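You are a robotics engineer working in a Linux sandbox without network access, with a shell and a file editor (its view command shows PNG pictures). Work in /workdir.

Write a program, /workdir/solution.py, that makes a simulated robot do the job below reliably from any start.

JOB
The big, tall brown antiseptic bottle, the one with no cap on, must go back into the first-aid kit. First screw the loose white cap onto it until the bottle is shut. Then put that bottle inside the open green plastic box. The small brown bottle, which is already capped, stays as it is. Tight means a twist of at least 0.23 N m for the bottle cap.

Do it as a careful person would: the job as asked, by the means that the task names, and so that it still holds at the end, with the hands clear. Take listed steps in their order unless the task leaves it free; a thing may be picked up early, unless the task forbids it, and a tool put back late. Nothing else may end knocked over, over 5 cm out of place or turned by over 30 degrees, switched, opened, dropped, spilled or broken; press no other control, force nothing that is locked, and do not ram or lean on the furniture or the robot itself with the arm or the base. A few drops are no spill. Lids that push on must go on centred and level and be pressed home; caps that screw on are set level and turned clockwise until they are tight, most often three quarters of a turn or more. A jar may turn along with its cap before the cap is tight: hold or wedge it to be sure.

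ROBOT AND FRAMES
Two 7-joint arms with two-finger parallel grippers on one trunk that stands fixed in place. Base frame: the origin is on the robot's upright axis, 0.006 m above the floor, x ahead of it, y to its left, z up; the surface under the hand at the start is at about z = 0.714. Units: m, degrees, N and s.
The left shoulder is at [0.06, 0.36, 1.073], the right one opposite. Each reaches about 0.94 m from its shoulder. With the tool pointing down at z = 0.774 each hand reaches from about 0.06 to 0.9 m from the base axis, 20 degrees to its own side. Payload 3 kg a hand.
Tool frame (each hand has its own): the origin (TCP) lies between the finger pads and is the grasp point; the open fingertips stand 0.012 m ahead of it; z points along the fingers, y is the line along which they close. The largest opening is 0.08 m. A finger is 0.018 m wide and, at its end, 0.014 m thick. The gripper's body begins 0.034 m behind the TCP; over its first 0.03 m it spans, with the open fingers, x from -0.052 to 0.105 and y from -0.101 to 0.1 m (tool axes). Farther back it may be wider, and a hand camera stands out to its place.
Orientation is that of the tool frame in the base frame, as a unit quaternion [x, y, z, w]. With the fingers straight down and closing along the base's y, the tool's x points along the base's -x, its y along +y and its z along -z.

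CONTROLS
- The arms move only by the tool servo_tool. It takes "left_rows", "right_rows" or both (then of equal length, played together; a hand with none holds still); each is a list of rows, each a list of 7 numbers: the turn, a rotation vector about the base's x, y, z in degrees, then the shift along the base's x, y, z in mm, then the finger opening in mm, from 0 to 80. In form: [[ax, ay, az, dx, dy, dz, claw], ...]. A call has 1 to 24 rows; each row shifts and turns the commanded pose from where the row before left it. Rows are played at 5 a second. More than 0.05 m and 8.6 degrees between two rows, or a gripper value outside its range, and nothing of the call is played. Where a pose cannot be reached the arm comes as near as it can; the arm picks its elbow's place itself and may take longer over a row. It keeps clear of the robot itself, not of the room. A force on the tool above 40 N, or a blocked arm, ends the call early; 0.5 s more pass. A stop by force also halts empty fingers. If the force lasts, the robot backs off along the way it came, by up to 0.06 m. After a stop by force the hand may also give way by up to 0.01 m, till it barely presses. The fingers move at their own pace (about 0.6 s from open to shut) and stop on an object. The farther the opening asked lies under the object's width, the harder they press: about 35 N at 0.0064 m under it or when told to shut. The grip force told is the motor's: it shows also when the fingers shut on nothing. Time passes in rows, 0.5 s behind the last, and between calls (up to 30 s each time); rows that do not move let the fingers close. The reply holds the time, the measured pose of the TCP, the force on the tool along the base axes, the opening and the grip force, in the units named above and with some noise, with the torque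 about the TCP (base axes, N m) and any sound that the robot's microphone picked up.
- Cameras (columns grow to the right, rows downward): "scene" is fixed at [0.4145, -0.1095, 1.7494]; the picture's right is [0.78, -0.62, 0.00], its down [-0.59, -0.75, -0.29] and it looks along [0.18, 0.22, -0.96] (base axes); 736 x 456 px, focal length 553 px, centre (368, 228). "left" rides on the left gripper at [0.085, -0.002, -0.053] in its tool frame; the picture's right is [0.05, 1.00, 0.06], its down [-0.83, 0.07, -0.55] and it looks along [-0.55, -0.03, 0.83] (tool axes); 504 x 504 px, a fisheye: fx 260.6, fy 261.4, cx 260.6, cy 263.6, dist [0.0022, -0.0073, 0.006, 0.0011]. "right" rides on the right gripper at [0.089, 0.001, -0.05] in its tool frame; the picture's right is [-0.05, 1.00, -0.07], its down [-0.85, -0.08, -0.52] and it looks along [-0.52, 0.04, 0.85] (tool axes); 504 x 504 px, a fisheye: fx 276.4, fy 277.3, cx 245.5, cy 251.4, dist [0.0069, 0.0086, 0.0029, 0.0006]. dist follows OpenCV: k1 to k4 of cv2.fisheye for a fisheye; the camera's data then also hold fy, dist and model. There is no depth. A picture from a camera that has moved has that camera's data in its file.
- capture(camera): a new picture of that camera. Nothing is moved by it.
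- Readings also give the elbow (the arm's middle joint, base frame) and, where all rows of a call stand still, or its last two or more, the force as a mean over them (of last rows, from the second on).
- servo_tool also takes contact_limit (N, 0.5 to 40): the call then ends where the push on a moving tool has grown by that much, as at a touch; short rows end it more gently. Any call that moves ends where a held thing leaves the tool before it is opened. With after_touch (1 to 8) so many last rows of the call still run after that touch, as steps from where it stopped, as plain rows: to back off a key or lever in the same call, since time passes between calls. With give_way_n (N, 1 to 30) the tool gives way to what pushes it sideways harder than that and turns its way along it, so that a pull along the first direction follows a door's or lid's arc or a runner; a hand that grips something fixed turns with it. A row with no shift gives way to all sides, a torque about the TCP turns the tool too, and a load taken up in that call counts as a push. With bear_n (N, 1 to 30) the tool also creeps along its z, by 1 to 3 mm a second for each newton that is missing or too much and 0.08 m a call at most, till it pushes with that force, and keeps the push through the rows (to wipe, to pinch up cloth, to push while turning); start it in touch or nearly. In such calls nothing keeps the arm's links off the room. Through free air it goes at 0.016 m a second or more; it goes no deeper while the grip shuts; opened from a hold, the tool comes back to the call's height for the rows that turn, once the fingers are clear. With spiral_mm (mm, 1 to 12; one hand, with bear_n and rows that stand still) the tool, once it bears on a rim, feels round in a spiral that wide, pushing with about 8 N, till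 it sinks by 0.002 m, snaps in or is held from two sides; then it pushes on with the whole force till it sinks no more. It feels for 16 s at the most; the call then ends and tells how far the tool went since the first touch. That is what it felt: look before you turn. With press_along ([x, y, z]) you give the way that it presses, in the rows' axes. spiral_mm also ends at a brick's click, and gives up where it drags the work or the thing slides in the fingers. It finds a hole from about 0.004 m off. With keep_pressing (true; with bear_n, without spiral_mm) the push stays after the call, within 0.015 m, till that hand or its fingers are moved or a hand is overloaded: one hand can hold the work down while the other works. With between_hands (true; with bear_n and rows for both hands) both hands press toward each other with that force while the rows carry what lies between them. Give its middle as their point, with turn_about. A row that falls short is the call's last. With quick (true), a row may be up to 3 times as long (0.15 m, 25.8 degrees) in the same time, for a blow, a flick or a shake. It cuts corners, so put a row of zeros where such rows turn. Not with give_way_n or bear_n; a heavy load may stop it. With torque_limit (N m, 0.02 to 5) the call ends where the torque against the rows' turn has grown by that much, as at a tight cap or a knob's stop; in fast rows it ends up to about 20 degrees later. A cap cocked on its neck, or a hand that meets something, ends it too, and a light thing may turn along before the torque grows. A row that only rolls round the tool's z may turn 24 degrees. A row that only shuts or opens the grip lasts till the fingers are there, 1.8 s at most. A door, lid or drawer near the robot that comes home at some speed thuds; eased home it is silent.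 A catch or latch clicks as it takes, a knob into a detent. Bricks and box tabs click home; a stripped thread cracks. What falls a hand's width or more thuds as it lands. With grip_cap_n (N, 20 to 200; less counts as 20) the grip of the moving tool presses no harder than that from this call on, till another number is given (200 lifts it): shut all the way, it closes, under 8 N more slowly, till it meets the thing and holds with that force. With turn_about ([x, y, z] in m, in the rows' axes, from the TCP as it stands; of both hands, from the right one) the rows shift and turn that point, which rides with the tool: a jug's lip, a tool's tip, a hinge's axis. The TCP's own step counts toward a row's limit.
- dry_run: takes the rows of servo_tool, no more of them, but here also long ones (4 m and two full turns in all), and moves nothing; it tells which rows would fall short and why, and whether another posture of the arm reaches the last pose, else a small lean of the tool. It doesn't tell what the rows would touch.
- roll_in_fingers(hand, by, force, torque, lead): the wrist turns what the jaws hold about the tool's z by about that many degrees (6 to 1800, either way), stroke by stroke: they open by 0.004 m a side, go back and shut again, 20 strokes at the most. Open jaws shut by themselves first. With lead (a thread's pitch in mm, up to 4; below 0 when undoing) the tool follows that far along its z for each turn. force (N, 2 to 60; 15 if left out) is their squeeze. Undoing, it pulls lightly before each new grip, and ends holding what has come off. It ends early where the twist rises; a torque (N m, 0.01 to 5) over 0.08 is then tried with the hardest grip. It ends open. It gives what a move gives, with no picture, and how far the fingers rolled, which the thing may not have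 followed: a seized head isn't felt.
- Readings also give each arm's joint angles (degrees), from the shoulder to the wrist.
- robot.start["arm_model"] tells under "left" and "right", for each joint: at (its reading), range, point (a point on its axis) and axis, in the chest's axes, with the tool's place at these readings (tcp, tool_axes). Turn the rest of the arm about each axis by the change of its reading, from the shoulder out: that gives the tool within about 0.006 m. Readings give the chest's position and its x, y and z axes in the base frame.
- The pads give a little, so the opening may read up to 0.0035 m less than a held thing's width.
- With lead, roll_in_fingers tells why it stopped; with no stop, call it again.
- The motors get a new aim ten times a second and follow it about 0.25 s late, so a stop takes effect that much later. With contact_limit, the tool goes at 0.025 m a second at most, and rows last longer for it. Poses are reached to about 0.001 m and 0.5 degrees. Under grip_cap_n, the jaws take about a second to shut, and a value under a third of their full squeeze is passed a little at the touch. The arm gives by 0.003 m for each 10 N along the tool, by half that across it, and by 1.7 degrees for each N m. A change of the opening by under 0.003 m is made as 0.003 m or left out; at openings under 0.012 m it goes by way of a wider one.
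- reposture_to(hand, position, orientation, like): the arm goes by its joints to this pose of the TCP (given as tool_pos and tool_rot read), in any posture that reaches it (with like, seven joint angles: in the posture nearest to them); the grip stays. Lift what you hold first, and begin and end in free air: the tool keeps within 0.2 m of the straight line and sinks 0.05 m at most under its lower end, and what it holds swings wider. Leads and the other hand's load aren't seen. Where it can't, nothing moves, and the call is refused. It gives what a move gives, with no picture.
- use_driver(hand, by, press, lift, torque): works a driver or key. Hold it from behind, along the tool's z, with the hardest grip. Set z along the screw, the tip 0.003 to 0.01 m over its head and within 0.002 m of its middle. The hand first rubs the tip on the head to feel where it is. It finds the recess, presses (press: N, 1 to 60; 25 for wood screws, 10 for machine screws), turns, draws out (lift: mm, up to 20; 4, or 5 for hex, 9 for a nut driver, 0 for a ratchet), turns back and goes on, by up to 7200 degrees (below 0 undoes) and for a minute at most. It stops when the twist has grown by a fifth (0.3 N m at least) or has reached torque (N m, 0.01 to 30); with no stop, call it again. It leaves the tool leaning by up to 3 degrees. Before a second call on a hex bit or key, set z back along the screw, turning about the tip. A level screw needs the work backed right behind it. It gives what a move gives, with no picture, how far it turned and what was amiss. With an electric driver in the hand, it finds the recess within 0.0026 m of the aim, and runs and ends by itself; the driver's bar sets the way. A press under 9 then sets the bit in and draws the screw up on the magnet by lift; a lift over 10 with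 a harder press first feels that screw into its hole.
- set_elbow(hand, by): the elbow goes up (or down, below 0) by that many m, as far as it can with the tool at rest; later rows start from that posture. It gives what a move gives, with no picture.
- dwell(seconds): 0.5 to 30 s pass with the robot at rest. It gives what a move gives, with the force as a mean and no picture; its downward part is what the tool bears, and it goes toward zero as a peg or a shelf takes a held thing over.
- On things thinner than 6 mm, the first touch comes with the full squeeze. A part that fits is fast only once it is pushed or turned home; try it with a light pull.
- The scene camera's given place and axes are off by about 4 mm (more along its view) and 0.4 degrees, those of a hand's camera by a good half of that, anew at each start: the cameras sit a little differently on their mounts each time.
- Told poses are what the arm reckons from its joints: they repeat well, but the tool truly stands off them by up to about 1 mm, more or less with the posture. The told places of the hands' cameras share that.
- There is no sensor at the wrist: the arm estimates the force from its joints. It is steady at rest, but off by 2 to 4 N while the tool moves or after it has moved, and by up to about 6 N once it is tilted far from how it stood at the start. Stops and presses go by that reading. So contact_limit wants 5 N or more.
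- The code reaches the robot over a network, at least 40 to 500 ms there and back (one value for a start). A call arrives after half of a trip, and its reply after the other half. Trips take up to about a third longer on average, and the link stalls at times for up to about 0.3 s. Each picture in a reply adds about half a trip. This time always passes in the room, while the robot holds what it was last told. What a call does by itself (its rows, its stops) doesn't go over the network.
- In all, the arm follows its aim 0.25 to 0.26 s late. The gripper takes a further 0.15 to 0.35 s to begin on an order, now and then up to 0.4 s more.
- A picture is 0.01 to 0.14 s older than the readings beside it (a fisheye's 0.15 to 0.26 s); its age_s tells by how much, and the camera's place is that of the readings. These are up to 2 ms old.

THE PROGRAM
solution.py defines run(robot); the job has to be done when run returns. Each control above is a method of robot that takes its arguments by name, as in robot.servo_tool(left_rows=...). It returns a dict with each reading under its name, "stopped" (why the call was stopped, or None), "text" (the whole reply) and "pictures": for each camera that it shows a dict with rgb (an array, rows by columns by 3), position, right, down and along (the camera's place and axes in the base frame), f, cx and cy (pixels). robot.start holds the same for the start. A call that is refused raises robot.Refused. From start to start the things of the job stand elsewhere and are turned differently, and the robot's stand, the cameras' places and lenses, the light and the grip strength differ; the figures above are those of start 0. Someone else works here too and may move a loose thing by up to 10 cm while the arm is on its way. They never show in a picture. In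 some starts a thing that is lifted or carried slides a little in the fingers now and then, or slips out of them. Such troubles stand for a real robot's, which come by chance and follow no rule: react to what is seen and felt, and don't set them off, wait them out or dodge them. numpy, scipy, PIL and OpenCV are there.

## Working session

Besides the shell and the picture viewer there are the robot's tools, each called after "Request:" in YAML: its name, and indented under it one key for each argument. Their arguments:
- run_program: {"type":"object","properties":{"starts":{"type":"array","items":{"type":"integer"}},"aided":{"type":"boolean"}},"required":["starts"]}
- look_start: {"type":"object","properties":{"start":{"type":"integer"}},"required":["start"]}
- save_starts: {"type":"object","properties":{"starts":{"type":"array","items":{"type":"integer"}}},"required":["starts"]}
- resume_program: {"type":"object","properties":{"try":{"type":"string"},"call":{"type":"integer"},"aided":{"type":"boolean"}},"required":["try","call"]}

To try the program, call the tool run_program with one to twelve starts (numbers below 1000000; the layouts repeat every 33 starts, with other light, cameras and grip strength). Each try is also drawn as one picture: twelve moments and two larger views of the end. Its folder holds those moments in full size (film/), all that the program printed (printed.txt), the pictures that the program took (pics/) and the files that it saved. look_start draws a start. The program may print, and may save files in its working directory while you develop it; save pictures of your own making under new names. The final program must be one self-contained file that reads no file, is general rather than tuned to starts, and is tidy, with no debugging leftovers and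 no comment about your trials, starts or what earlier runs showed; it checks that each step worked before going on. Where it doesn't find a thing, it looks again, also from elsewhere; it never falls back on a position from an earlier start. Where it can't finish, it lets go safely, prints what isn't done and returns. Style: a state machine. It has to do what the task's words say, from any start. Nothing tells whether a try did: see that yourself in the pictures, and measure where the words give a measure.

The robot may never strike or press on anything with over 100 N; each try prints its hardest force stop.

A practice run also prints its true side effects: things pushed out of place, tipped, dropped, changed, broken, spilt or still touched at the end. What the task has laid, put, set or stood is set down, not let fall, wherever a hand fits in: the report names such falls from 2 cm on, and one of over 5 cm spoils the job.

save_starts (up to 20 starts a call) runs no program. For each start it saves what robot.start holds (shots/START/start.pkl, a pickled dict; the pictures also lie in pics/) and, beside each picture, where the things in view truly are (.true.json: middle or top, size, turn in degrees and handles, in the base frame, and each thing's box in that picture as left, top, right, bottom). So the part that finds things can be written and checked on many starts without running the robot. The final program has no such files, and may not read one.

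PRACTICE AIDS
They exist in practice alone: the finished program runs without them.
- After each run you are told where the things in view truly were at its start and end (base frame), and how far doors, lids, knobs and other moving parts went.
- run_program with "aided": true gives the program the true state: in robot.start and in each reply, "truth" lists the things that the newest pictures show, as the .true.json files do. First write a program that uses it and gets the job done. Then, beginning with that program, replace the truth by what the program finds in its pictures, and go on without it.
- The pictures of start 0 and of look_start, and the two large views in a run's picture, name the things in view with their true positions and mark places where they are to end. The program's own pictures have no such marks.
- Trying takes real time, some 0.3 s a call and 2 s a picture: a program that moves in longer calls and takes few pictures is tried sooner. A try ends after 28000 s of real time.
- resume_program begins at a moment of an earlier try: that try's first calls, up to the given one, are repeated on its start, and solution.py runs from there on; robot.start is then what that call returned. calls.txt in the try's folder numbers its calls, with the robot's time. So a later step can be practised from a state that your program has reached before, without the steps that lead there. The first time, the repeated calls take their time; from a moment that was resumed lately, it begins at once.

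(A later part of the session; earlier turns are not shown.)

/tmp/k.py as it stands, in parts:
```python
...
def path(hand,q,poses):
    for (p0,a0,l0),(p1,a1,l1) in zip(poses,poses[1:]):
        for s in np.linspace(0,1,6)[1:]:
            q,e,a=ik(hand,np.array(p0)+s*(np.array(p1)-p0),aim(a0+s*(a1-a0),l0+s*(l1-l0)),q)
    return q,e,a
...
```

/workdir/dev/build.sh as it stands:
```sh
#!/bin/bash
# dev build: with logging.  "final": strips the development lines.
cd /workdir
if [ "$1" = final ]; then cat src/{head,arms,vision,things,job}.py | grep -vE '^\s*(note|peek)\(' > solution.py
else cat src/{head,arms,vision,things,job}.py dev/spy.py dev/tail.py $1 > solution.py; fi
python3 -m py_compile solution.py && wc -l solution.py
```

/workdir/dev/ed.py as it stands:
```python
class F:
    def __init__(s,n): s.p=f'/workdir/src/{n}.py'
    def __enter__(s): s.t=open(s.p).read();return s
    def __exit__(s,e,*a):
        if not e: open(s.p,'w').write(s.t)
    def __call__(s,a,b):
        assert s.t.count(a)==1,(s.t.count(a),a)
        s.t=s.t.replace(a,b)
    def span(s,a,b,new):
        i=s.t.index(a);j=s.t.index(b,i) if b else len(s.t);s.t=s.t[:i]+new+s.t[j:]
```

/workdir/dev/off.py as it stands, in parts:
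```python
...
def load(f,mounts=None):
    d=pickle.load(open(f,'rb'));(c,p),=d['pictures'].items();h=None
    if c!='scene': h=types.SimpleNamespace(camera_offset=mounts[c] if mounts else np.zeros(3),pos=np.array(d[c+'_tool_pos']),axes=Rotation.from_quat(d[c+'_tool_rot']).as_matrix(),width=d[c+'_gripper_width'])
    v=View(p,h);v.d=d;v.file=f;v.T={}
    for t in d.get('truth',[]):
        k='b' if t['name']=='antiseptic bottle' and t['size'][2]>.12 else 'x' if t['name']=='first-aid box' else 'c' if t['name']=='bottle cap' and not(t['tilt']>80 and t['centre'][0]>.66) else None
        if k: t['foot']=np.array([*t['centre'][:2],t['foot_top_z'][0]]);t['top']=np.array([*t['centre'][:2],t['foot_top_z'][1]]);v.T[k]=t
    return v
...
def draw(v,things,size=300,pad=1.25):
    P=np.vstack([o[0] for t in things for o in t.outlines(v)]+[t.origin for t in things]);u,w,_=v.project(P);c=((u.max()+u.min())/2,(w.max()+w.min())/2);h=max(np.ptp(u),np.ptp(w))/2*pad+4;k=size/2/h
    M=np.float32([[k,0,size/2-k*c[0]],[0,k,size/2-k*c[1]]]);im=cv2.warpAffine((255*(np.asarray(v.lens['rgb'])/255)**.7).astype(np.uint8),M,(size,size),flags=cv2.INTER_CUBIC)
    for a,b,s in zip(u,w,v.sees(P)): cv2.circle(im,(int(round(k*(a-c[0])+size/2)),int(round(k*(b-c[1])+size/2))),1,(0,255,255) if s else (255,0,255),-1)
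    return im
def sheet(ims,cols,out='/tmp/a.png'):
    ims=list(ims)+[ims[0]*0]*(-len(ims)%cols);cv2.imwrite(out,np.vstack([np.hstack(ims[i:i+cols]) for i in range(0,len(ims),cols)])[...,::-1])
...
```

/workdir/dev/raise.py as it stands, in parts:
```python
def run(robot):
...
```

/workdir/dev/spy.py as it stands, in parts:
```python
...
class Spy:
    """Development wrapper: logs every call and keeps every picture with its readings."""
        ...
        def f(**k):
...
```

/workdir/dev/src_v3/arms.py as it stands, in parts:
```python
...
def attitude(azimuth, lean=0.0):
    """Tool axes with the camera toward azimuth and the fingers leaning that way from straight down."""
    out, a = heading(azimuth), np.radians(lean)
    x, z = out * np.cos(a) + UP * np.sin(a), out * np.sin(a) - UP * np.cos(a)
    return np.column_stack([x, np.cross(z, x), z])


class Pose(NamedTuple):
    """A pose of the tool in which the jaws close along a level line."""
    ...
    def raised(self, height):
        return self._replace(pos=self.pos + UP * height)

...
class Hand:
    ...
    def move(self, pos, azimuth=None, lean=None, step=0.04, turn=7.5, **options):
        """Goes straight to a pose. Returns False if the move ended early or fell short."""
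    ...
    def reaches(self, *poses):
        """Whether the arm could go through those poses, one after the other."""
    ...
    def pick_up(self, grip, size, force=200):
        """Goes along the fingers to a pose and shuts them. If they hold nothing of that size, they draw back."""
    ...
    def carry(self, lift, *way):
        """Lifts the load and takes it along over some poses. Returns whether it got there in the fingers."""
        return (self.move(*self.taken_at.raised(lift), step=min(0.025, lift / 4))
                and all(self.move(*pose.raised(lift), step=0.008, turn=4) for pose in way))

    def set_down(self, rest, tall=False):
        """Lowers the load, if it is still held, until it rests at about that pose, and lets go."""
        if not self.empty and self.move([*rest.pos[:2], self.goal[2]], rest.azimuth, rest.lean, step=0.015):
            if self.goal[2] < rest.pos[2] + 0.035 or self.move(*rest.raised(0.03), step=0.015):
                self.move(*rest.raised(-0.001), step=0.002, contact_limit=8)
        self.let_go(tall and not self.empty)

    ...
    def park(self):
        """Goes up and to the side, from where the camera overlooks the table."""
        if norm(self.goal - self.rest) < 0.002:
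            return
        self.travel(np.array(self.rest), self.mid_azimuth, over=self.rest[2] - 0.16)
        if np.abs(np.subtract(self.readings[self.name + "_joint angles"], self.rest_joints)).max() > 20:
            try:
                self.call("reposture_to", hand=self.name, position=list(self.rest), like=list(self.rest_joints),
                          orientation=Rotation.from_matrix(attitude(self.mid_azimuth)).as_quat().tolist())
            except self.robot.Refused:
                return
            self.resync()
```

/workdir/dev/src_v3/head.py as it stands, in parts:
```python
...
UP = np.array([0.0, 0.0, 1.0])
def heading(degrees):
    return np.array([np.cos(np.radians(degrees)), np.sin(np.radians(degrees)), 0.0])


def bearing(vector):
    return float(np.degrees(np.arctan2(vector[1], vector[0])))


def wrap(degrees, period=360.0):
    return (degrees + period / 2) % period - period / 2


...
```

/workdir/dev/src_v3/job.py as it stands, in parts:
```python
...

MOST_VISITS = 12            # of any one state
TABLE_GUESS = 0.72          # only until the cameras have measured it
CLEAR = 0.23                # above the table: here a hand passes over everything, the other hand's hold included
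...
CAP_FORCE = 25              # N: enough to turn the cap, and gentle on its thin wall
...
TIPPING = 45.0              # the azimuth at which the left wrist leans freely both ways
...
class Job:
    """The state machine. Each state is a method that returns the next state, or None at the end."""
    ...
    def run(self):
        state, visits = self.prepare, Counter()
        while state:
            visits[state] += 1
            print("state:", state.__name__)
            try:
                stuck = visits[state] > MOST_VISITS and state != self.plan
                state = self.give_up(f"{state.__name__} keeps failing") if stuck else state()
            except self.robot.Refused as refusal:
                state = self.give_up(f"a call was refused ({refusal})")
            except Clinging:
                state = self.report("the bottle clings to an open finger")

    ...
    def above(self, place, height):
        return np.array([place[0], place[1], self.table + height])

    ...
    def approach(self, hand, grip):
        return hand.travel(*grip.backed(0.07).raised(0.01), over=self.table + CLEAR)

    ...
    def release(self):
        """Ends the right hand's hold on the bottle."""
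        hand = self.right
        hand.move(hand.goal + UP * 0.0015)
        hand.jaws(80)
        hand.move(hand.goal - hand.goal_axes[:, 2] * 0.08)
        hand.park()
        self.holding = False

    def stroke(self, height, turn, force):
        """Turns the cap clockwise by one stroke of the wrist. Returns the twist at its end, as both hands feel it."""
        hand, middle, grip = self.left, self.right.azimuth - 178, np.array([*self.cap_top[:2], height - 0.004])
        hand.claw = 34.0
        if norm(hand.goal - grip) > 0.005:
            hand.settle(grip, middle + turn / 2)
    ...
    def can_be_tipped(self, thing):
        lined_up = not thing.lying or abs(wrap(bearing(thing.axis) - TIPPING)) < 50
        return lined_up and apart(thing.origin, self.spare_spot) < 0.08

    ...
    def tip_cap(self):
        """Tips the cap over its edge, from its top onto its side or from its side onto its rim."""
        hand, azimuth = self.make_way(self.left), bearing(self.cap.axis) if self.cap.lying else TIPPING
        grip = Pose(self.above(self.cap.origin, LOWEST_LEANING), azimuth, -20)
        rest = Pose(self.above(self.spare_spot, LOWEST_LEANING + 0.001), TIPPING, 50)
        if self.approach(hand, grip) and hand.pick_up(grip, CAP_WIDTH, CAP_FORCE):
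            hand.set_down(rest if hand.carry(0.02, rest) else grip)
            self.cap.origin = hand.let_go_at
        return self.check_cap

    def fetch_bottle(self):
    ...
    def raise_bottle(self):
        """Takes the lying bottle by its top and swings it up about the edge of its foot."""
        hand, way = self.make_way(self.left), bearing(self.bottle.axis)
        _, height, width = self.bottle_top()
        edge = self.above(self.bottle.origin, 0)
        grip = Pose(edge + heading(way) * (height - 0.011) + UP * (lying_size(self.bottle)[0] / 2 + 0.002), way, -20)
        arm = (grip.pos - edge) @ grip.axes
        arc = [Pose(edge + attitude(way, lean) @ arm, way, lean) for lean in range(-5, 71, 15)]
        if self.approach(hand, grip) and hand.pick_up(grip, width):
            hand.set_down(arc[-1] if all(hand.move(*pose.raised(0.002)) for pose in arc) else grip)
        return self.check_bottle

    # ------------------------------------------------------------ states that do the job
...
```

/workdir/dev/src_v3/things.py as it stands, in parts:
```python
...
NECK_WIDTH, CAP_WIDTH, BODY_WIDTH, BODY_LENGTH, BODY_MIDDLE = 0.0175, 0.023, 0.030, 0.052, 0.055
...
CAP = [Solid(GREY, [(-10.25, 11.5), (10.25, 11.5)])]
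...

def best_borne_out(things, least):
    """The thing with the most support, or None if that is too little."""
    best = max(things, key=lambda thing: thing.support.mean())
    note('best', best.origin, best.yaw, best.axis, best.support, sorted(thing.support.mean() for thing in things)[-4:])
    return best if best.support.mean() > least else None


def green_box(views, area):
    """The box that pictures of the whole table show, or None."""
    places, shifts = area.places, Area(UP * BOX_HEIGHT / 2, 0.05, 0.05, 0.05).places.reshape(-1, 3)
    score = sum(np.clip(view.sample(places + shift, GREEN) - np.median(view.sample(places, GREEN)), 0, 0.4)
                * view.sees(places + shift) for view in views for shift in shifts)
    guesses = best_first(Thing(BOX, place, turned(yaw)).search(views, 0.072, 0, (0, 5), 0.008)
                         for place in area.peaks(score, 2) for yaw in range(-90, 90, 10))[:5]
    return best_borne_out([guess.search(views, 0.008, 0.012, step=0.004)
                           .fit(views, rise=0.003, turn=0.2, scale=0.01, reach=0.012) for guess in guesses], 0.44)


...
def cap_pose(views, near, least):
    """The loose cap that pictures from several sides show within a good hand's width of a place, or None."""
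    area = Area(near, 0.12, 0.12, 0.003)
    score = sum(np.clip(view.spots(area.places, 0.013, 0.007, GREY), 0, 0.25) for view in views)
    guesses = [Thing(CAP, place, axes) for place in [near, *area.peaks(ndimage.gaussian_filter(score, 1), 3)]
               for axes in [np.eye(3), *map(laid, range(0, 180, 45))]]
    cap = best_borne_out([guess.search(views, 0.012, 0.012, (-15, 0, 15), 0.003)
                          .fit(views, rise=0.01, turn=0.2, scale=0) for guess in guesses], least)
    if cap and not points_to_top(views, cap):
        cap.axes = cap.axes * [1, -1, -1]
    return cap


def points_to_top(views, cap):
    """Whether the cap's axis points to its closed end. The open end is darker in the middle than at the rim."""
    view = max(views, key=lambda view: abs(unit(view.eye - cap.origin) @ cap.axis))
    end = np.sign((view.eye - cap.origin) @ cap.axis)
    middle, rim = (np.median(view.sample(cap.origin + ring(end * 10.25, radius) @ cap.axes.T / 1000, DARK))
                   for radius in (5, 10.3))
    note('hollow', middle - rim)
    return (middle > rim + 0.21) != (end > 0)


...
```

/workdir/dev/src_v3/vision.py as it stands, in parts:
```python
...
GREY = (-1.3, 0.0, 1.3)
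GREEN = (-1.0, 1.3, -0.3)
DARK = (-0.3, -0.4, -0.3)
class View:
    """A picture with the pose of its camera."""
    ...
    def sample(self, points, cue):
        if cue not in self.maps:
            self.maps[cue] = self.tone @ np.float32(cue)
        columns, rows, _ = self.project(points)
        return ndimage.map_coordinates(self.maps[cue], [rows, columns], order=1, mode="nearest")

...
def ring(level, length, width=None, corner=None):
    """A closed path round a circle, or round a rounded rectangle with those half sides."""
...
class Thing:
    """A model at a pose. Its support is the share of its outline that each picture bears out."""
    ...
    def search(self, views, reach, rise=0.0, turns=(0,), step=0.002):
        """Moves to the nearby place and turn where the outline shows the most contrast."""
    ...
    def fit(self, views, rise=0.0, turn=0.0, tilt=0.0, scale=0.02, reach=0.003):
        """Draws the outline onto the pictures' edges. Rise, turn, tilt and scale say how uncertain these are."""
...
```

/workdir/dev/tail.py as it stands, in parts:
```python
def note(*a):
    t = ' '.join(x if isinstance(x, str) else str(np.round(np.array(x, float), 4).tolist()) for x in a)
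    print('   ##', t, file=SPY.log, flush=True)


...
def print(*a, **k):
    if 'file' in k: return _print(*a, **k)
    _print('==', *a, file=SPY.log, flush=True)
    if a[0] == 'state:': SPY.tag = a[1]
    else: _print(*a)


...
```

View /workdir/dev/m1.png

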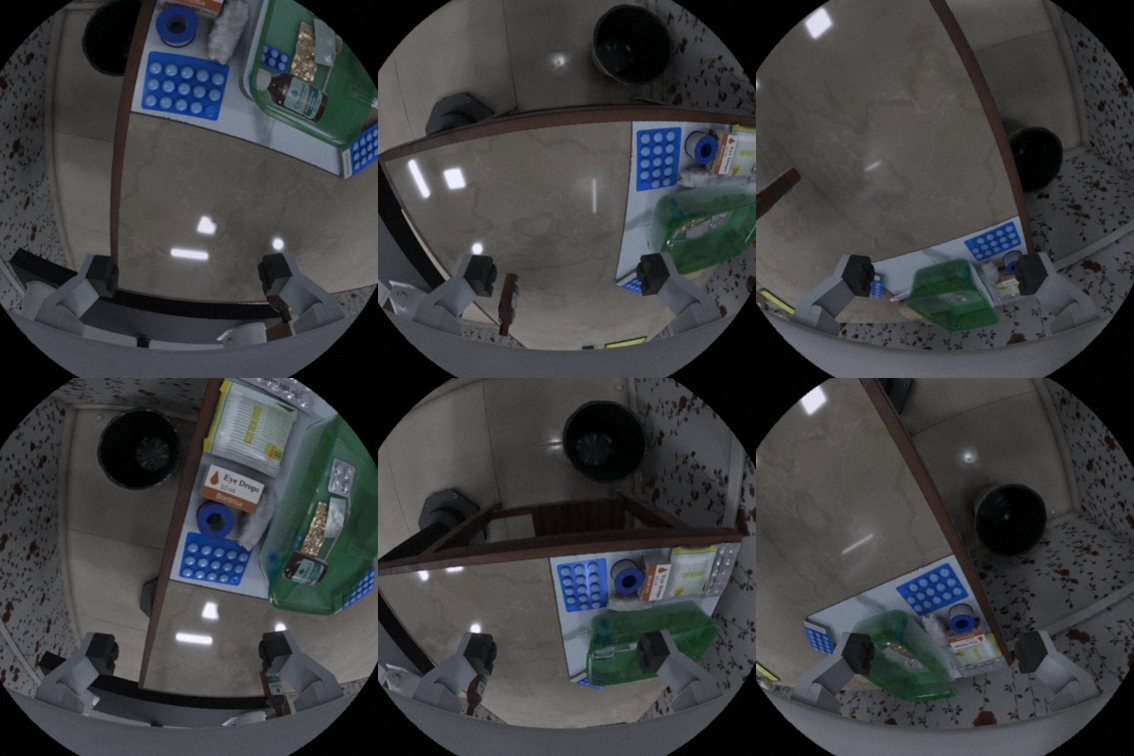

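```bash
cd /workdir && cat > /tmp/fc.py <<'E'
exec(open('/workdir/dev/off.py').read().split("RUNS=")[0]); import json,os
exec(open('/workdir/src/arms.py').read())
def pv(f,az):
    j=json.load(open(f+'.json'));j['rgb']=cv2.imread(f+'.png')[...,::-1]
    A=attitude(az);pos=np.array(j['position'])-A@np.array([.087,0,-.052])
    return View(j,types.SimpleNamespace(camera_offset=np.zeros(3),pos=pos,axes=A,width=.08))
fs=sorted(f[:-5] for f in glob.glob('/workdir/runs/037_start3006/pics/*.json'))
i=0;ims=[]
def az(f):
    j=json.load(open(f+'.json'));return bearing(j['right'])+90,j['position'][2]
for i in range(len(fs)-2):
    n=int(os.path.basename(fs[i])[:3])
    if not 200<n<420 or 'scene' in fs[i]: continue
    mid=90 if 'left' in fs[i] else 270
    if all(abs(wrap(az(fs[i+k])[0]-mid-s))<12 for k,s in enumerate((-70,0,70))):
        V=[pv(fs[i+k],mid+s) for k,s in enumerate((-70,0,70))]
        near=V[1].tool_pos-heading(mid)*.055-UP*.16
        c=cap_pose(V,near,0)
        print(n,near*1000,c.origin*1000,c.support*100,c.axis)
        if c.support.mean()>.5: ims+=[draw(v,[c],220,3) for v in V]
sheet(ims,6,'/workdir/dev/m1.png')
E
python3 /tmp/fc.py
```

```text
211 [525.8 -17.9 736.1] [486.6 -51.5 736.7] [30.  0.  0.] [-0.2  1.   0. ]
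230 [ 442.3 -164.4  743. ] [ 448.6 -161.2  748.8] [30.   6.7 56.7] [-0.3 -1.  -0. ]
243 [582.3 -65.4 736.8] [ 711.1 -175.   746.3] [50.  70.  66.7] [0.7 0.7 0. ]
255 [578.1 -41.6 736.5] [684.   84.8 726. ] [55.  75.  68.3] [ 0.2 -1.  -0. ]
269 [ 439.  -136.5  742.6] [ 449.3 -142.3  752.4] [48.3  8.3 55. ] [-1.  -0.3 -0. ]
282 [766.5 154.6 736.5] [725.2  51.6 745.7] [61.7 61.7 48.3] [0.8 0.6 0. ]
295 [ 758.7 -229.2  743.3] [ 763.9 -220.4  741.4] [61.7 58.3 61.7] [-0.6 -0.8 -0. ]
316 [565.1  66.4 736.6] [677.7 100.2 732.9] [60.  55.  58.3] [-0.2  1.   0. ]
334 [671.7 144.1 735.9] [672.8 149.5 729.3] [78.3 33.3 58.3] [-0.2  1.   0. ]
353 [ 442.  -163.1  741.9] [ 448.2 -160.5  752.5] [36.7  8.3 50. ] [ 1.  -0.2  0. ]
366 [581.5 -65.9 736.1] [ 711.2 -173.9  746.1] [46.7 76.3 68.3] [0.6 0.8 0. ]
377 [577.5 -41.2 736.5] [685.4  85.1 727. ] [58.3 66.7 65. ] [ 0.2 -1.  -0. ]
391 [ 437.8 -135.4  742. ] [ 449.4 -142.5  752.3] [50.   8.3 58.3] [-1.  -0.3 -0. ]
403 [ 706.  -188.4  742.3] [ 762.7 -219.7  741.1] [58.3 48.3 58.3] [-0.7 -0.7 -0. ]
416 [766.4 154.7 736.6] [725.2  51.7 746.3] [73.3 61.7 38.3] [0.8 0.6 0. ]
```

View /workdir/dev/m1.png

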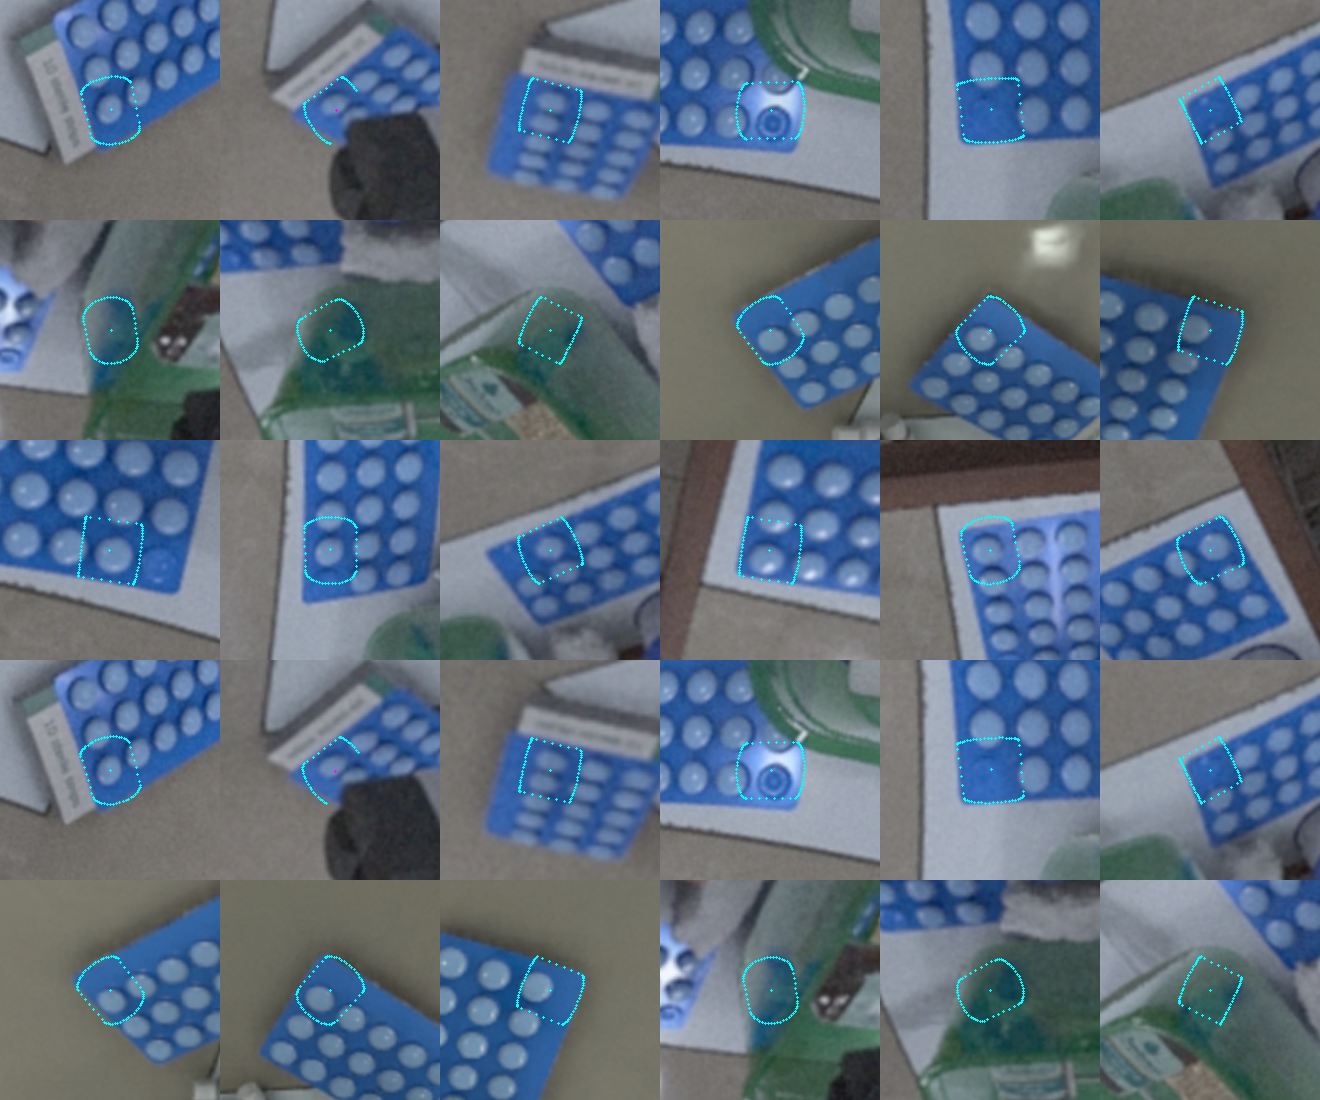

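```bash
cd /workdir && sed -n 50,200p dev/off.py; cat > /tmp/fc2.py <<'E'
exec(open('/tmp/fc.py').read().split("fs=sorted")[0])
from multiprocessing import Pool
def az(f):
    j=json.load(open(f+'.json'));return bearing(j['right'])+90,j['position'][2]
def tint(V,c):
    P=c.origin+ring(0,7)/1000
    return [round(float(np.median([v.sample(P,cue) for v in V])),2) for cue in (GREY,GREEN,DARK)]
def one(run):
    fs=sorted(f[:-5] for f in glob.glob(run+'/pics/*.json') if 'true' not in f);out=[]
    for i in range(len(fs)-2):
        n=int(os.path.basename(fs[i]).split('_')[0])
        if not (0<n<32 or '3006' in run and 200<n<340) or 'scene' in fs[i]: continue
        mid=90 if 'left' in fs[i] else 270
        if all(abs(wrap(az(fs[i+k])[0]-mid-s))<12 for k,s in enumerate((-70,0,70))):
            V=[pv(fs[i+k],mid+s) for k,s in enumerate((-70,0,70))]
            near=V[1].tool_pos-heading(mid)*.055-UP*.16
            c=cap_pose(V,near,0)
            out.append(f"{run[-13:]} {n} {c.origin*1000} {c.support*100} {tint(V,c)}")
    return out
with Pool(8) as p:
    for o in p.map(one,sorted(glob.glob('/workdir/runs/037_*')+glob.glob('/workdir/runs/02[0-9]_start20*'))):
        for l in o: print(l)
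E
nproc; timeout 560 python3 /tmp/fc2.py
```

```text
import re
def stations(kind):
    for run in sorted(glob.glob('/workdir/runs/01[56]_*')):
        m=None
        tags=sorted({re.search(r'_([cb][a-z]+\d)_(\d+)_study',f).groups() for f in glob.glob(run+f'/snap*_{kind}*_study.pkl')})
        for tag,yaw in tags:
            m=m or offsets(run)
            S={k:[load(f,m) for f in sorted(glob.glob(f'{run}/snap*_{tag}_{yaw}_{k}.pkl'),key=lambda f:int(re.search(r'snap(\d+)',f)[1]))] for k in('over','spot','study')}
            A=sum(S.values(),[]);bx=[v.T['x'] for v in [load(f) for f in glob.glob(run+'/snap0[1-5]_*')] if 'x' in v.T][0]
            T=[t for v in A for t in v.d['truth'] if (t['name']=='bottle cap' and t['centre'][0]<bx['centre'][0]-.11 if tag[0]=='c' else t['name']=='antiseptic bottle' and t['size'][2]>.12)]
            yield types.SimpleNamespace(name=run[-4:]+tag,run=run,m=m,yaw=int(yaw),t=T[0] if T else None,box=bx,table=bx['foot'][2]-.0005,**S)
def crop(v,p,r,size=120,cue=None):
    u,w,_=v.project(np.array(p));k=size/2/(r/v.pixel(np.array(p)))
    im=np.asarray(v.lens['rgb'],np.uint8)
    if cue is not None:
        m=v.tone@np.float32(cue);m=m-np.median(m[max(0,int(w)-40):int(w)+40,max(0,int(u)-40):int(u)+40]);im=np.dstack([np.clip(128+m*250,0,255).astype(np.uint8)]*3)
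    return cv2.warpAffine(im,np.float32([[k,0,size/2-k*u],[0,k,size/2-k*w]]),(size,size),flags=cv2.INTER_CUBIC)

def area_of(V,box,table,beyond=-.05):
    near,far=.18,box.origin[0]+beyond
    A=Area(np.array([(near+far)/2,-.08,table]),(far-near)/2,.52,.004);A.open=table_top(V,A,box);return A
def first_views(run,m):
    V=[load(f,m) for f in sorted(glob.glob(run+'/snap0[345]_*'))]
    return V,green_box(V,Area(np.array([.65,0,.72]),.39,.51,.015))
def seq(run,m=None): return sorted(glob.glob(run+'/snap*'),key=lambda f:int(re.search(r'snap(\d+)',f)[1]))
2
022_start2022 21 [588.1  41.5 731.4] [86.7 81.7 98.3] [0.01, 0.0, -5.03]
022_start2023 20 [551.9  77.8 740.9] [38.3 41.7 88.3] [-0.04, -0.0, -4.93]
022_start2024 19 [512.9 127.9 728.6] [100.   76.7 100. ] [0.01, 0.01, -5.2]
022_start2025 20 [553.7 114.6 730.4] [73.3 88.3 65. ] [0.04, 0.05, -5.05]
022_start2026 20 [570.9  66.2 731.7] [56.7 83.3 36.7] [-0.1, -0.05, -4.84]
022_start2027 20 [565.5  36.5 733.8] [90.  85.  93.3] [-0.02, 0.01, -5.16]
022_start2028 20 [549.5  24.1 720.9] [51.7 88.3 63.3] [0.09, 0.09, -4.91]
022_start2029 21 [565.7  71.6 719.9] [71.7 86.7 70. ] [0.0, -0.0, -5.13]
022_start2030 20 [600.  157.1 740.9] [95.  76.7 75. ] [0.1, 0.06, -4.9]
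022_start2031 20 [591.8  32.7 737.8] [93.3 48.3  8.3] [0.01, 0.11, -4.93]
022_start2032 20 [548.1  75.9 724.2] [70.  75.  48.3] [-0.09, 0.1, -5.16]
022_start2033 20 [514.8 118.  741.4] [85.  93.3 66.7] [0.03, 0.07, -5.08]
023_start2014 20 [555.2 193.7 727.7] [90.  98.3 93.3] [0.11, 0.03, -5.16]
023_start2025 20 [553.8 114.8 730.5] [70.  86.7 55. ] [0.04, 0.05, -5.05]
023_start2027 20 [565.5  36.4 733.9] [81.7 86.7 96.7] [-0.02, 0.01, -5.16]
023_start2030 20 [599.9 157.3 741.1] [88.3 80.  70. ] [0.1, 0.06, -4.9]
023_start2031 20 [614.5 -49.7 717.7] [36.7 90.  15. ] [0.23, 0.24, -3.95]
023_start2032 20 [548.1  75.9 724.2] [75.  78.3 56.7] [-0.09, 0.1, -5.08]
024_start2005 20 [572.7 -24.5 727. ] [ 86.7 100.  100. ] [0.01, -0.05, -4.96]
024_start2007 20 [641.6  75.1 730.1] [61.7 71.7 51.7] [-0.0, -0.04, -5.15]
024_start2009 20 [593.4  24.3 741. ] [16.7 36.7 93.3] [0.06, 0.06, -5.12]
024_start2031 20 [591.2  36.  735.3] [20.  91.7 35. ] [0.0, 0.11, -4.91]
037_start3000 19 [510.2  96.4 745. ] [96.7 71.7 88.3] [-0.07, 0.03, -5.25]
037_start3001 20 [502.5 121.5 730.6] [81.7 88.3 85. ] [0.1, 0.06, -5.05]
037_start3002 20 [682.9 245.7 740. ] [55.  53.3 57.7] [1.02, 0.25, -4.86]
037_start3003 20 [593.8 131.  728.1] [ 86.7  85.  100. ] [0.15, 0.1, -4.98]
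037_start3004 21 [553.3 192.8 725.8] [71.7 86.7 81.7] [-0.06, 0.01, -5.05]
037_start3005 20 [496.8  63.2 736.5] [ 80. 100.  85.] [0.1, 0.07, -4.99]
037_start3006 20 [555.4  43.5 741. ] [88.3 85.  83.3] [0.14, 0.04, -4.89]
037_start3006 211 [486.6 -51.5 736.7] [30.  0.  0.] [-0.04, -0.02, -4.44]
037_start3006 230 [ 448.6 -161.2  748.8] [30.   6.7 56.7] [-0.03, 0.06, -4.26]
037_start3006 243 [ 711.1 -175.   746.3] [50.  70.  66.7] [1.34, 0.29, -4.37]
037_start3006 255 [684.   84.8 726. ] [55.  75.  68.3] [2.02, 0.59, -4.25]
037_start3006 269 [ 449.3 -142.3  752.4] [48.3  8.3 55. ] [-0.02, 0.07, -4.33]
037_start3006 282 [725.2  51.6 745.7] [61.7 61.7 48.3] [0.85, 0.58, -4.01]
037_start3006 295 [ 763.9 -220.4  741.4] [61.7 58.3 61.7] [1.68, 0.51, -4.26]
037_start3006 316 [677.7 100.2 732.9] [60.  55.  58.3] [1.47, 0.36, -4.28]
037_start3006 334 [672.8 149.5 729.3] [78.3 33.3 58.3] [1.29, 0.27, -4.44]
037_start3007 20 [570.6 163.1 723.8] [93.3 90.  95. ] [-0.1, 0.08, -4.86]
037_start3008 21 [534.3  78.3 725. ] [100.   96.7  73.3] [-0.07, 0.04, -4.97]
037_start3009 20 [583.  135.5 736.1] [86.7 91.7 95. ] [0.09, 0.01, -5.12]
037_start3010 21 [529.6  75.9 729.1] [93.3 91.7 93.3] [0.06, 0.01, -5.07]
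037_start3011 20 [525.8 119.8 725.8] [50.  98.3 58.3] [0.12, 0.01, -4.99]
```

```bash
cd /workdir && cat dev/tail.py; cat > dev/arcs.py <<'E'


def run(robot):
    global SPY
    SPY = Spy(robot)
    j = Job(SPY); h = j.left; j.table = 0.734
    Q = lambda: [int(x) for x in h.readings['left_joint angles']]
    for name, flip, l0 in (('A', 0, -20), ('B', 180, 35)):
        for x, y in ((.41, -.02), (.41, .16), (.49, .06)):
            for d in (-45, 0, 45):
                az = 45 + d; way = az + flip
                edge = j.above((x, y), 0) - heading(way) * 0.055
                grip = Pose(edge + heading(way) * 0.1255 + UP * 0.019, az, l0)
                arm = (grip.pos - edge) @ grip.axes
                sign = -1 if flip else 1
                arc = [Pose(edge + attitude(az, l0 + sign * t) @ arm, az, l0 + sign * t) for t in range(30, 91, 30)]
                h.park()
                ok = j.approach(h, grip) and h.move(*grip); q0 = Q()
                ok2 = ok and all(h.move(*p) for p in arc); q1 = Q()
                ok3 = h.move(h.goal - h.goal_axes[:, 2] * 0.06)
                print(name, x, y, d, ok, ok2, ok3, q0, q1)
    h.park()
E
dev/build.sh dev/arcs.py; tail -2 runs/037_start3000/calls.txt
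```

```text
def note(*a):
    t = ' '.join(x if isinstance(x, str) else str(np.round(np.array(x, float), 4).tolist()) for x in a)
    print('   ##', t, file=SPY.log, flush=True)


def peek(hand):
    SPY.capture(camera=hand.name)


_print = print
def print(*a, **k):
    if 'file' in k: return _print(*a, **k)
    _print('==', *a, file=SPY.log, flush=True)
    if a[0] == 'state:': SPY.tag = a[1]
    else: _print(*a)


def run(robot):
    global SPY
    SPY = Spy(robot)
    Job(SPY).run()
1335 solution.py
215 299.0 s servo_tool
216 302.7 s servo_tool
```

Request:
resume_program:
  try: "037_start3000"
  call: 216

```text
start 3000: the program ran to its end; ended at 612 s after 171 calls; force stops 0; side effects: none; picture: runs/039_start3000/film.png
truly, at the start (base frame, m): antiseptic bottle middle [0.283, -0.009, 0.796], turned -52.0 degrees; first-aid box middle [0.77, 0.06, 0.767], turned -87.0 degrees; tablet strip middle [0.62, 0.164, 0.732], turned 18.0 degrees; bottle cap middle [0.51, 0.096, 0.74], turned -103.0 degrees; tape spool middle [0.709, 0.196, 0.743], turned -87.0 degrees; bottle cap middle [0.686, 0.099, 0.745], turned 3.0 degrees; short tablet strip middle [0.705, 0.114, 0.748], turned 93.0 degrees; eye drop carton middle [0.749, 0.192, 0.746], turned -89.0 degrees; cotton wool wad middle [0.729, 0.148, 0.738]; tablet strip middle [0.622, -0.084, 0.743], turned -135.0 degrees; plaster pack middle [0.615, -0.076, 0.735], turned -135.0 degrees; antiseptic bottle middle [0.688, 0.056, 0.745], turned 3.0 degrees; cut tablet strip middle [0.719, 0.087, 0.735], turned -87.0 degrees; vitamin strip middle [0.748, 0.045, 0.735], turned -86.0 degrees; cotton bud pouch middle [0.824, 0.19, 0.737]; tube cap middle [0.76, -0.114, 0.741], turned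 9.0 degrees
truly, at the end (base frame, m): antiseptic bottle middle [0.764, 0.094, 0.799], turned -179.0 degrees; first-aid box middle [0.756, 0.059, 0.767], turned -87.0 degrees; bottle cap middle [0.764, 0.094, 0.858], turned 170.0 degrees; tablet strip middle [0.62, 0.164, 0.732], turned 18.0 degrees; tape spool middle [0.709, 0.196, 0.743], turned -87.0 degrees; eye drop carton middle [0.749, 0.192, 0.746], turned -89.0 degrees; short tablet strip middle [0.697, 0.114, 0.748], turned 92.0 degrees; bottle cap middle [0.677, 0.099, 0.745], turned 3.0 degrees; cotton wool wad middle [0.729, 0.148, 0.738]
A 0.41 -0.02 -45 True True True [15, 44, 24, 108, -7, 47, -138] [86, 18, -13, 144, -98, 62, -18]
A 0.41 -0.02 0 True True True [22, 33, 14, 127, 27, 26, -125] [104, 42, -33, 110, -38, 75, -39]
A 0.41 -0.02 45 True True False [24, 29, 21, 137, 76, 4, -124] [81, 69, -32, 57, -8, 117, -39]
A 0.41 0.16 -45 True False True [18, 30, 5, 127, 7, 40, -163] [128, 53, -68, 173, 0, -32, -101]
A 0.41 0.16 0 True True True [14, 25, 3, 139, 35, 28, -150] [126, 35, -57, 144, -41, 55, -33]
A 0.41 0.16 45 True True True [24, 20, -1, 149, 85, 18, -150] [98, 52, -48, 109, -8, 88, -42]
A 0.49 0.06 -45 True True True [19, 43, 9, 102, 3, 51, -154] [139, 80, -61, 158, 17, -19, -90]
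A 0.49 0.06 0 True True True [15, 35, 8, 120, 23, 34, -132] [102, 41, -42, 121, -44, 62, -39]
A 0.49 0.06 45 True True True [14, 29, 15, 135, 59, 12, -121] [76, 63, -34, 71, -13, 105, -43]
B 0.41 -0.02 -45 True True True [21, 33, 34, 137, -104, 44, -33] [-5, 66, 54, 79, -12, 97, -129]
B 0.41 -0.02 0 True True True [39, 40, 24, 116, -61, 58, -26] [-40, 62, 66, 122, -6, 51, -107]
B 0.41 -0.02 45 True True True [40, 50, 20, 92, -34, 74, -12] [-52, 60, 62, 154, -32, -8, -63]
B 0.41 0.16 -45 False False True [79, -51, -39, 173, -75, 58, -77] [79, -51, -39, 173, -75, 58, -77]
B 0.41 0.16 0 True True True [19, 26, 26, 144, -79, 47, -16] [-58, 47, 62, 129, 1, 64, -126]
B 0.41 0.16 45 True True True [25, 34, 19, 125, -42, 57, -11] [-88, 44, 79, 161, 30, 22, -127]
B 0.49 0.06 -45 True True False [7, 31, 32, 139, -118, 38, -34] [-4, 67, 47, 65, -12, 108, -139]
B 0.49 0.06 0 True True True [31, 36, 18, 122, -68, 50, -30] [-38, 56, 58, 109, 1, 65, -118]
B 0.49 0.06 45 True True True [33, 48, 15, 96, -37, 70, -19] [-65, 62, 69, 147, -10, 10, -88]
```

```bash
cd /workdir && python3 - <<'E'
exec(open('dev/ed.py').read())
with F('things') as f:
    f.span('def best_borne_out','def green_box','''def best_borne_out(things, least):
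    """The thing with the most support, or None if that is too little."""
    note('supports', sorted(thing.support.mean() for thing in things)[-4:])
    things = [thing for thing in things if thing.support.mean() > least]
    return max(things, key=lambda thing: thing.support.mean(), default=None)


''')
    f('''    cap = best_borne_out([guess.search(views, 0.012, 0.012, (-15, 0, 15), 0.003)
                          .fit(views, rise=0.01, turn=0.2, scale=0) for guess in guesses], least)
''','''    for guess in guesses:
        guess.search(views, 0.012, 0.012, (-15, 0, 15), 0.003).fit(views, rise=0.01, turn=0.2, scale=0)
    cap = best_borne_out([guess for guess in guesses if colourless(views, guess.origin)], least)
''')
    f('''def points_to_top(''','''def colourless(views, place):
    return np.median([view.sample(place + ring(0, 7) / 1000, GREY) for view in views]) < 0.55


def points_to_top(''')
with F('job') as f:
    f('''MOST_VISITS = 12            # of any one state
''','''MOST_VISITS = 30            # of any one state
MOST_LOOKS = 7              # over the whole table, in one search
''')
    f('''                stuck = visits[state] > MOST_VISITS and state != self.plan
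''','''                stuck = (visits[state] > MOST_VISITS or self.looks > MOST_LOOKS) and state != self.plan
''')
    f('''        if self.approach(hand, grip) and hand.pick_up(grip, CAP_WIDTH, CAP_FORCE):
            hand.set_down(rest if hand.carry(0.02, rest) else grip)
            self.cap.origin = hand.let_go_at
        return self.check_cap
''','''        hand.park()
        if self.approach(hand, grip) and hand.pick_up(grip, CAP_WIDTH, CAP_FORCE):
            hand.set_down(rest if hand.carry(0.02, rest) else grip)
            self.cap.origin = hand.let_go_at
        hand.park()
        return self.check_cap
''')
    f('''        if self.approach(hand, grip) and hand.pick_up(grip, width):
            hand.set_down(arc[-1] if all(hand.move(*pose.raised(0.002)) for pose in arc) else grip)
        return self.check_bottle
''','''        hand.park()
        if not hand.reaches(grip.raised(CLEAR), grip, *arc):
            return self.fetch_bottle
        if self.approach(hand, grip) and hand.pick_up(grip, width):
            hand.set_down(arc[-1] if all(hand.move(*pose.raised(0.002)) for pose in arc) else grip)
        hand.park()
        return self.check_bottle
''')
    f('''abs(wrap(bearing(thing.axis) - TIPPING)) < 50''','''abs(wrap(bearing(thing.axis) - TIPPING)) < 40''')
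with F('arms') as f:
    f('''        """Goes up and to the side, from where the camera overlooks the table."""''','''        """Goes up and to the side, from where the camera overlooks the table, and unwinds the arm."""''')
E
cat > dev/resume_lying.py <<'E'


def run(robot):
    global SPY
    SPY = Spy(robot)
    j = Job(SPY)
    ft = j.find_table
    def find_table():
        ft()
        j.shut = True; j.cap = Thing(CAP, [0, 0, 0]); j.first_views = list(j.views); j.table = TRUE_TABLE
        return j.plan
    j.find_table = find_table
    j.run()
E
grep -n . runs/037_start3005/calls.txt | awk -F: '{print $2}' | sed -n 195,225p | tr '\n' ';'; ls runs/037_start3005/film runs/037_start3001/film
```

```text
195 332.0 s dwell;196 332.4 s capture;197 335.4 s servo_tool;198 336.8 s dwell;199 337.1 s capture;200 338.4 s servo_tool;201 340.5 s servo_tool;202 341.9 s dwell;203 342.2 s capture;204 343.8 s dwell;205 344.1 s capture;206 344.7 s capture;207 352.0 s servo_tool;208 353.4 s servo_tool;209 354.8 s dwell;210 355.1 s capture;211 358.2 s servo_tool;212 359.6 s dwell;213 359.9 s capture;214 363.0 s servo_tool;215 364.3 s dwell;216 364.6 s capture;217 367.6 s dry_run;218 373.1 s servo_tool;219 374.4 s servo_tool;220 376.7 s servo_tool;221 378.1 s servo_tool;222 379.8 s servo_tool;223 381.3 s servo_tool;224 383.0 s servo_tool;225 388.7 s servo_tool;runs/037_start3001/film:
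00_0s.png
01_45s.png
02_115s.png
03_182s.png
04_287s.png
05_516s.png
06_616s.png
07_790s.png
08_935s.png
09_1065s.png
10_1390s.png
11_1502s.png

runs/037_start3005/film:
00_0s.png
01_44s.png
02_93s.png
03_150s.png
04_245s.png
05_363s.png
06_534s.png
07_629s.png
08_750s.png
09_875s.png
10_1020s.png
11_1107s.png
```

View /workdir/runs/037_start3005/film.png

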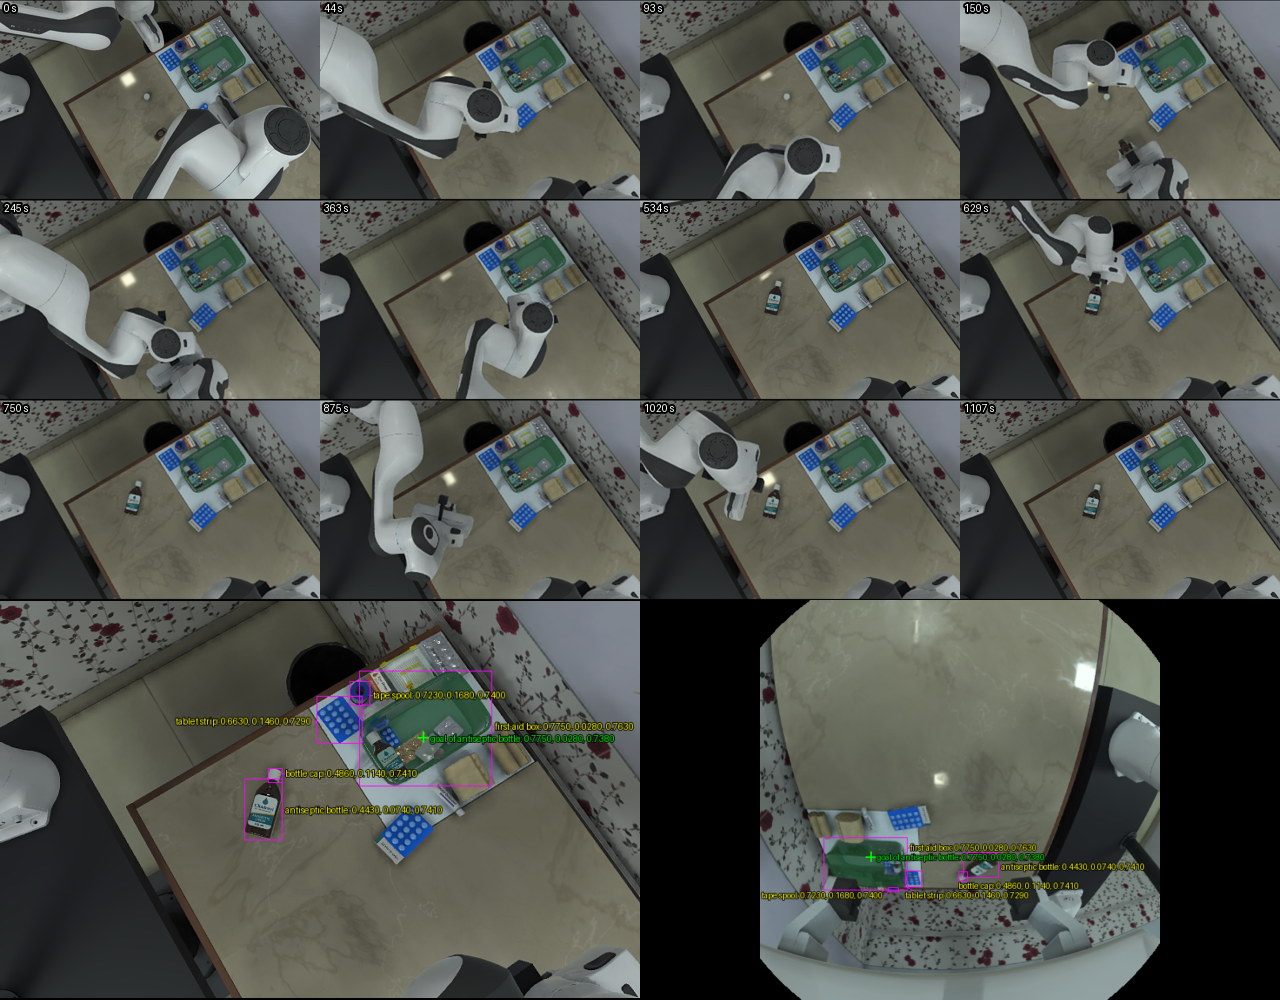

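```bash
cd /workdir && dev/build.sh
```

```text
1325 solution.py
```

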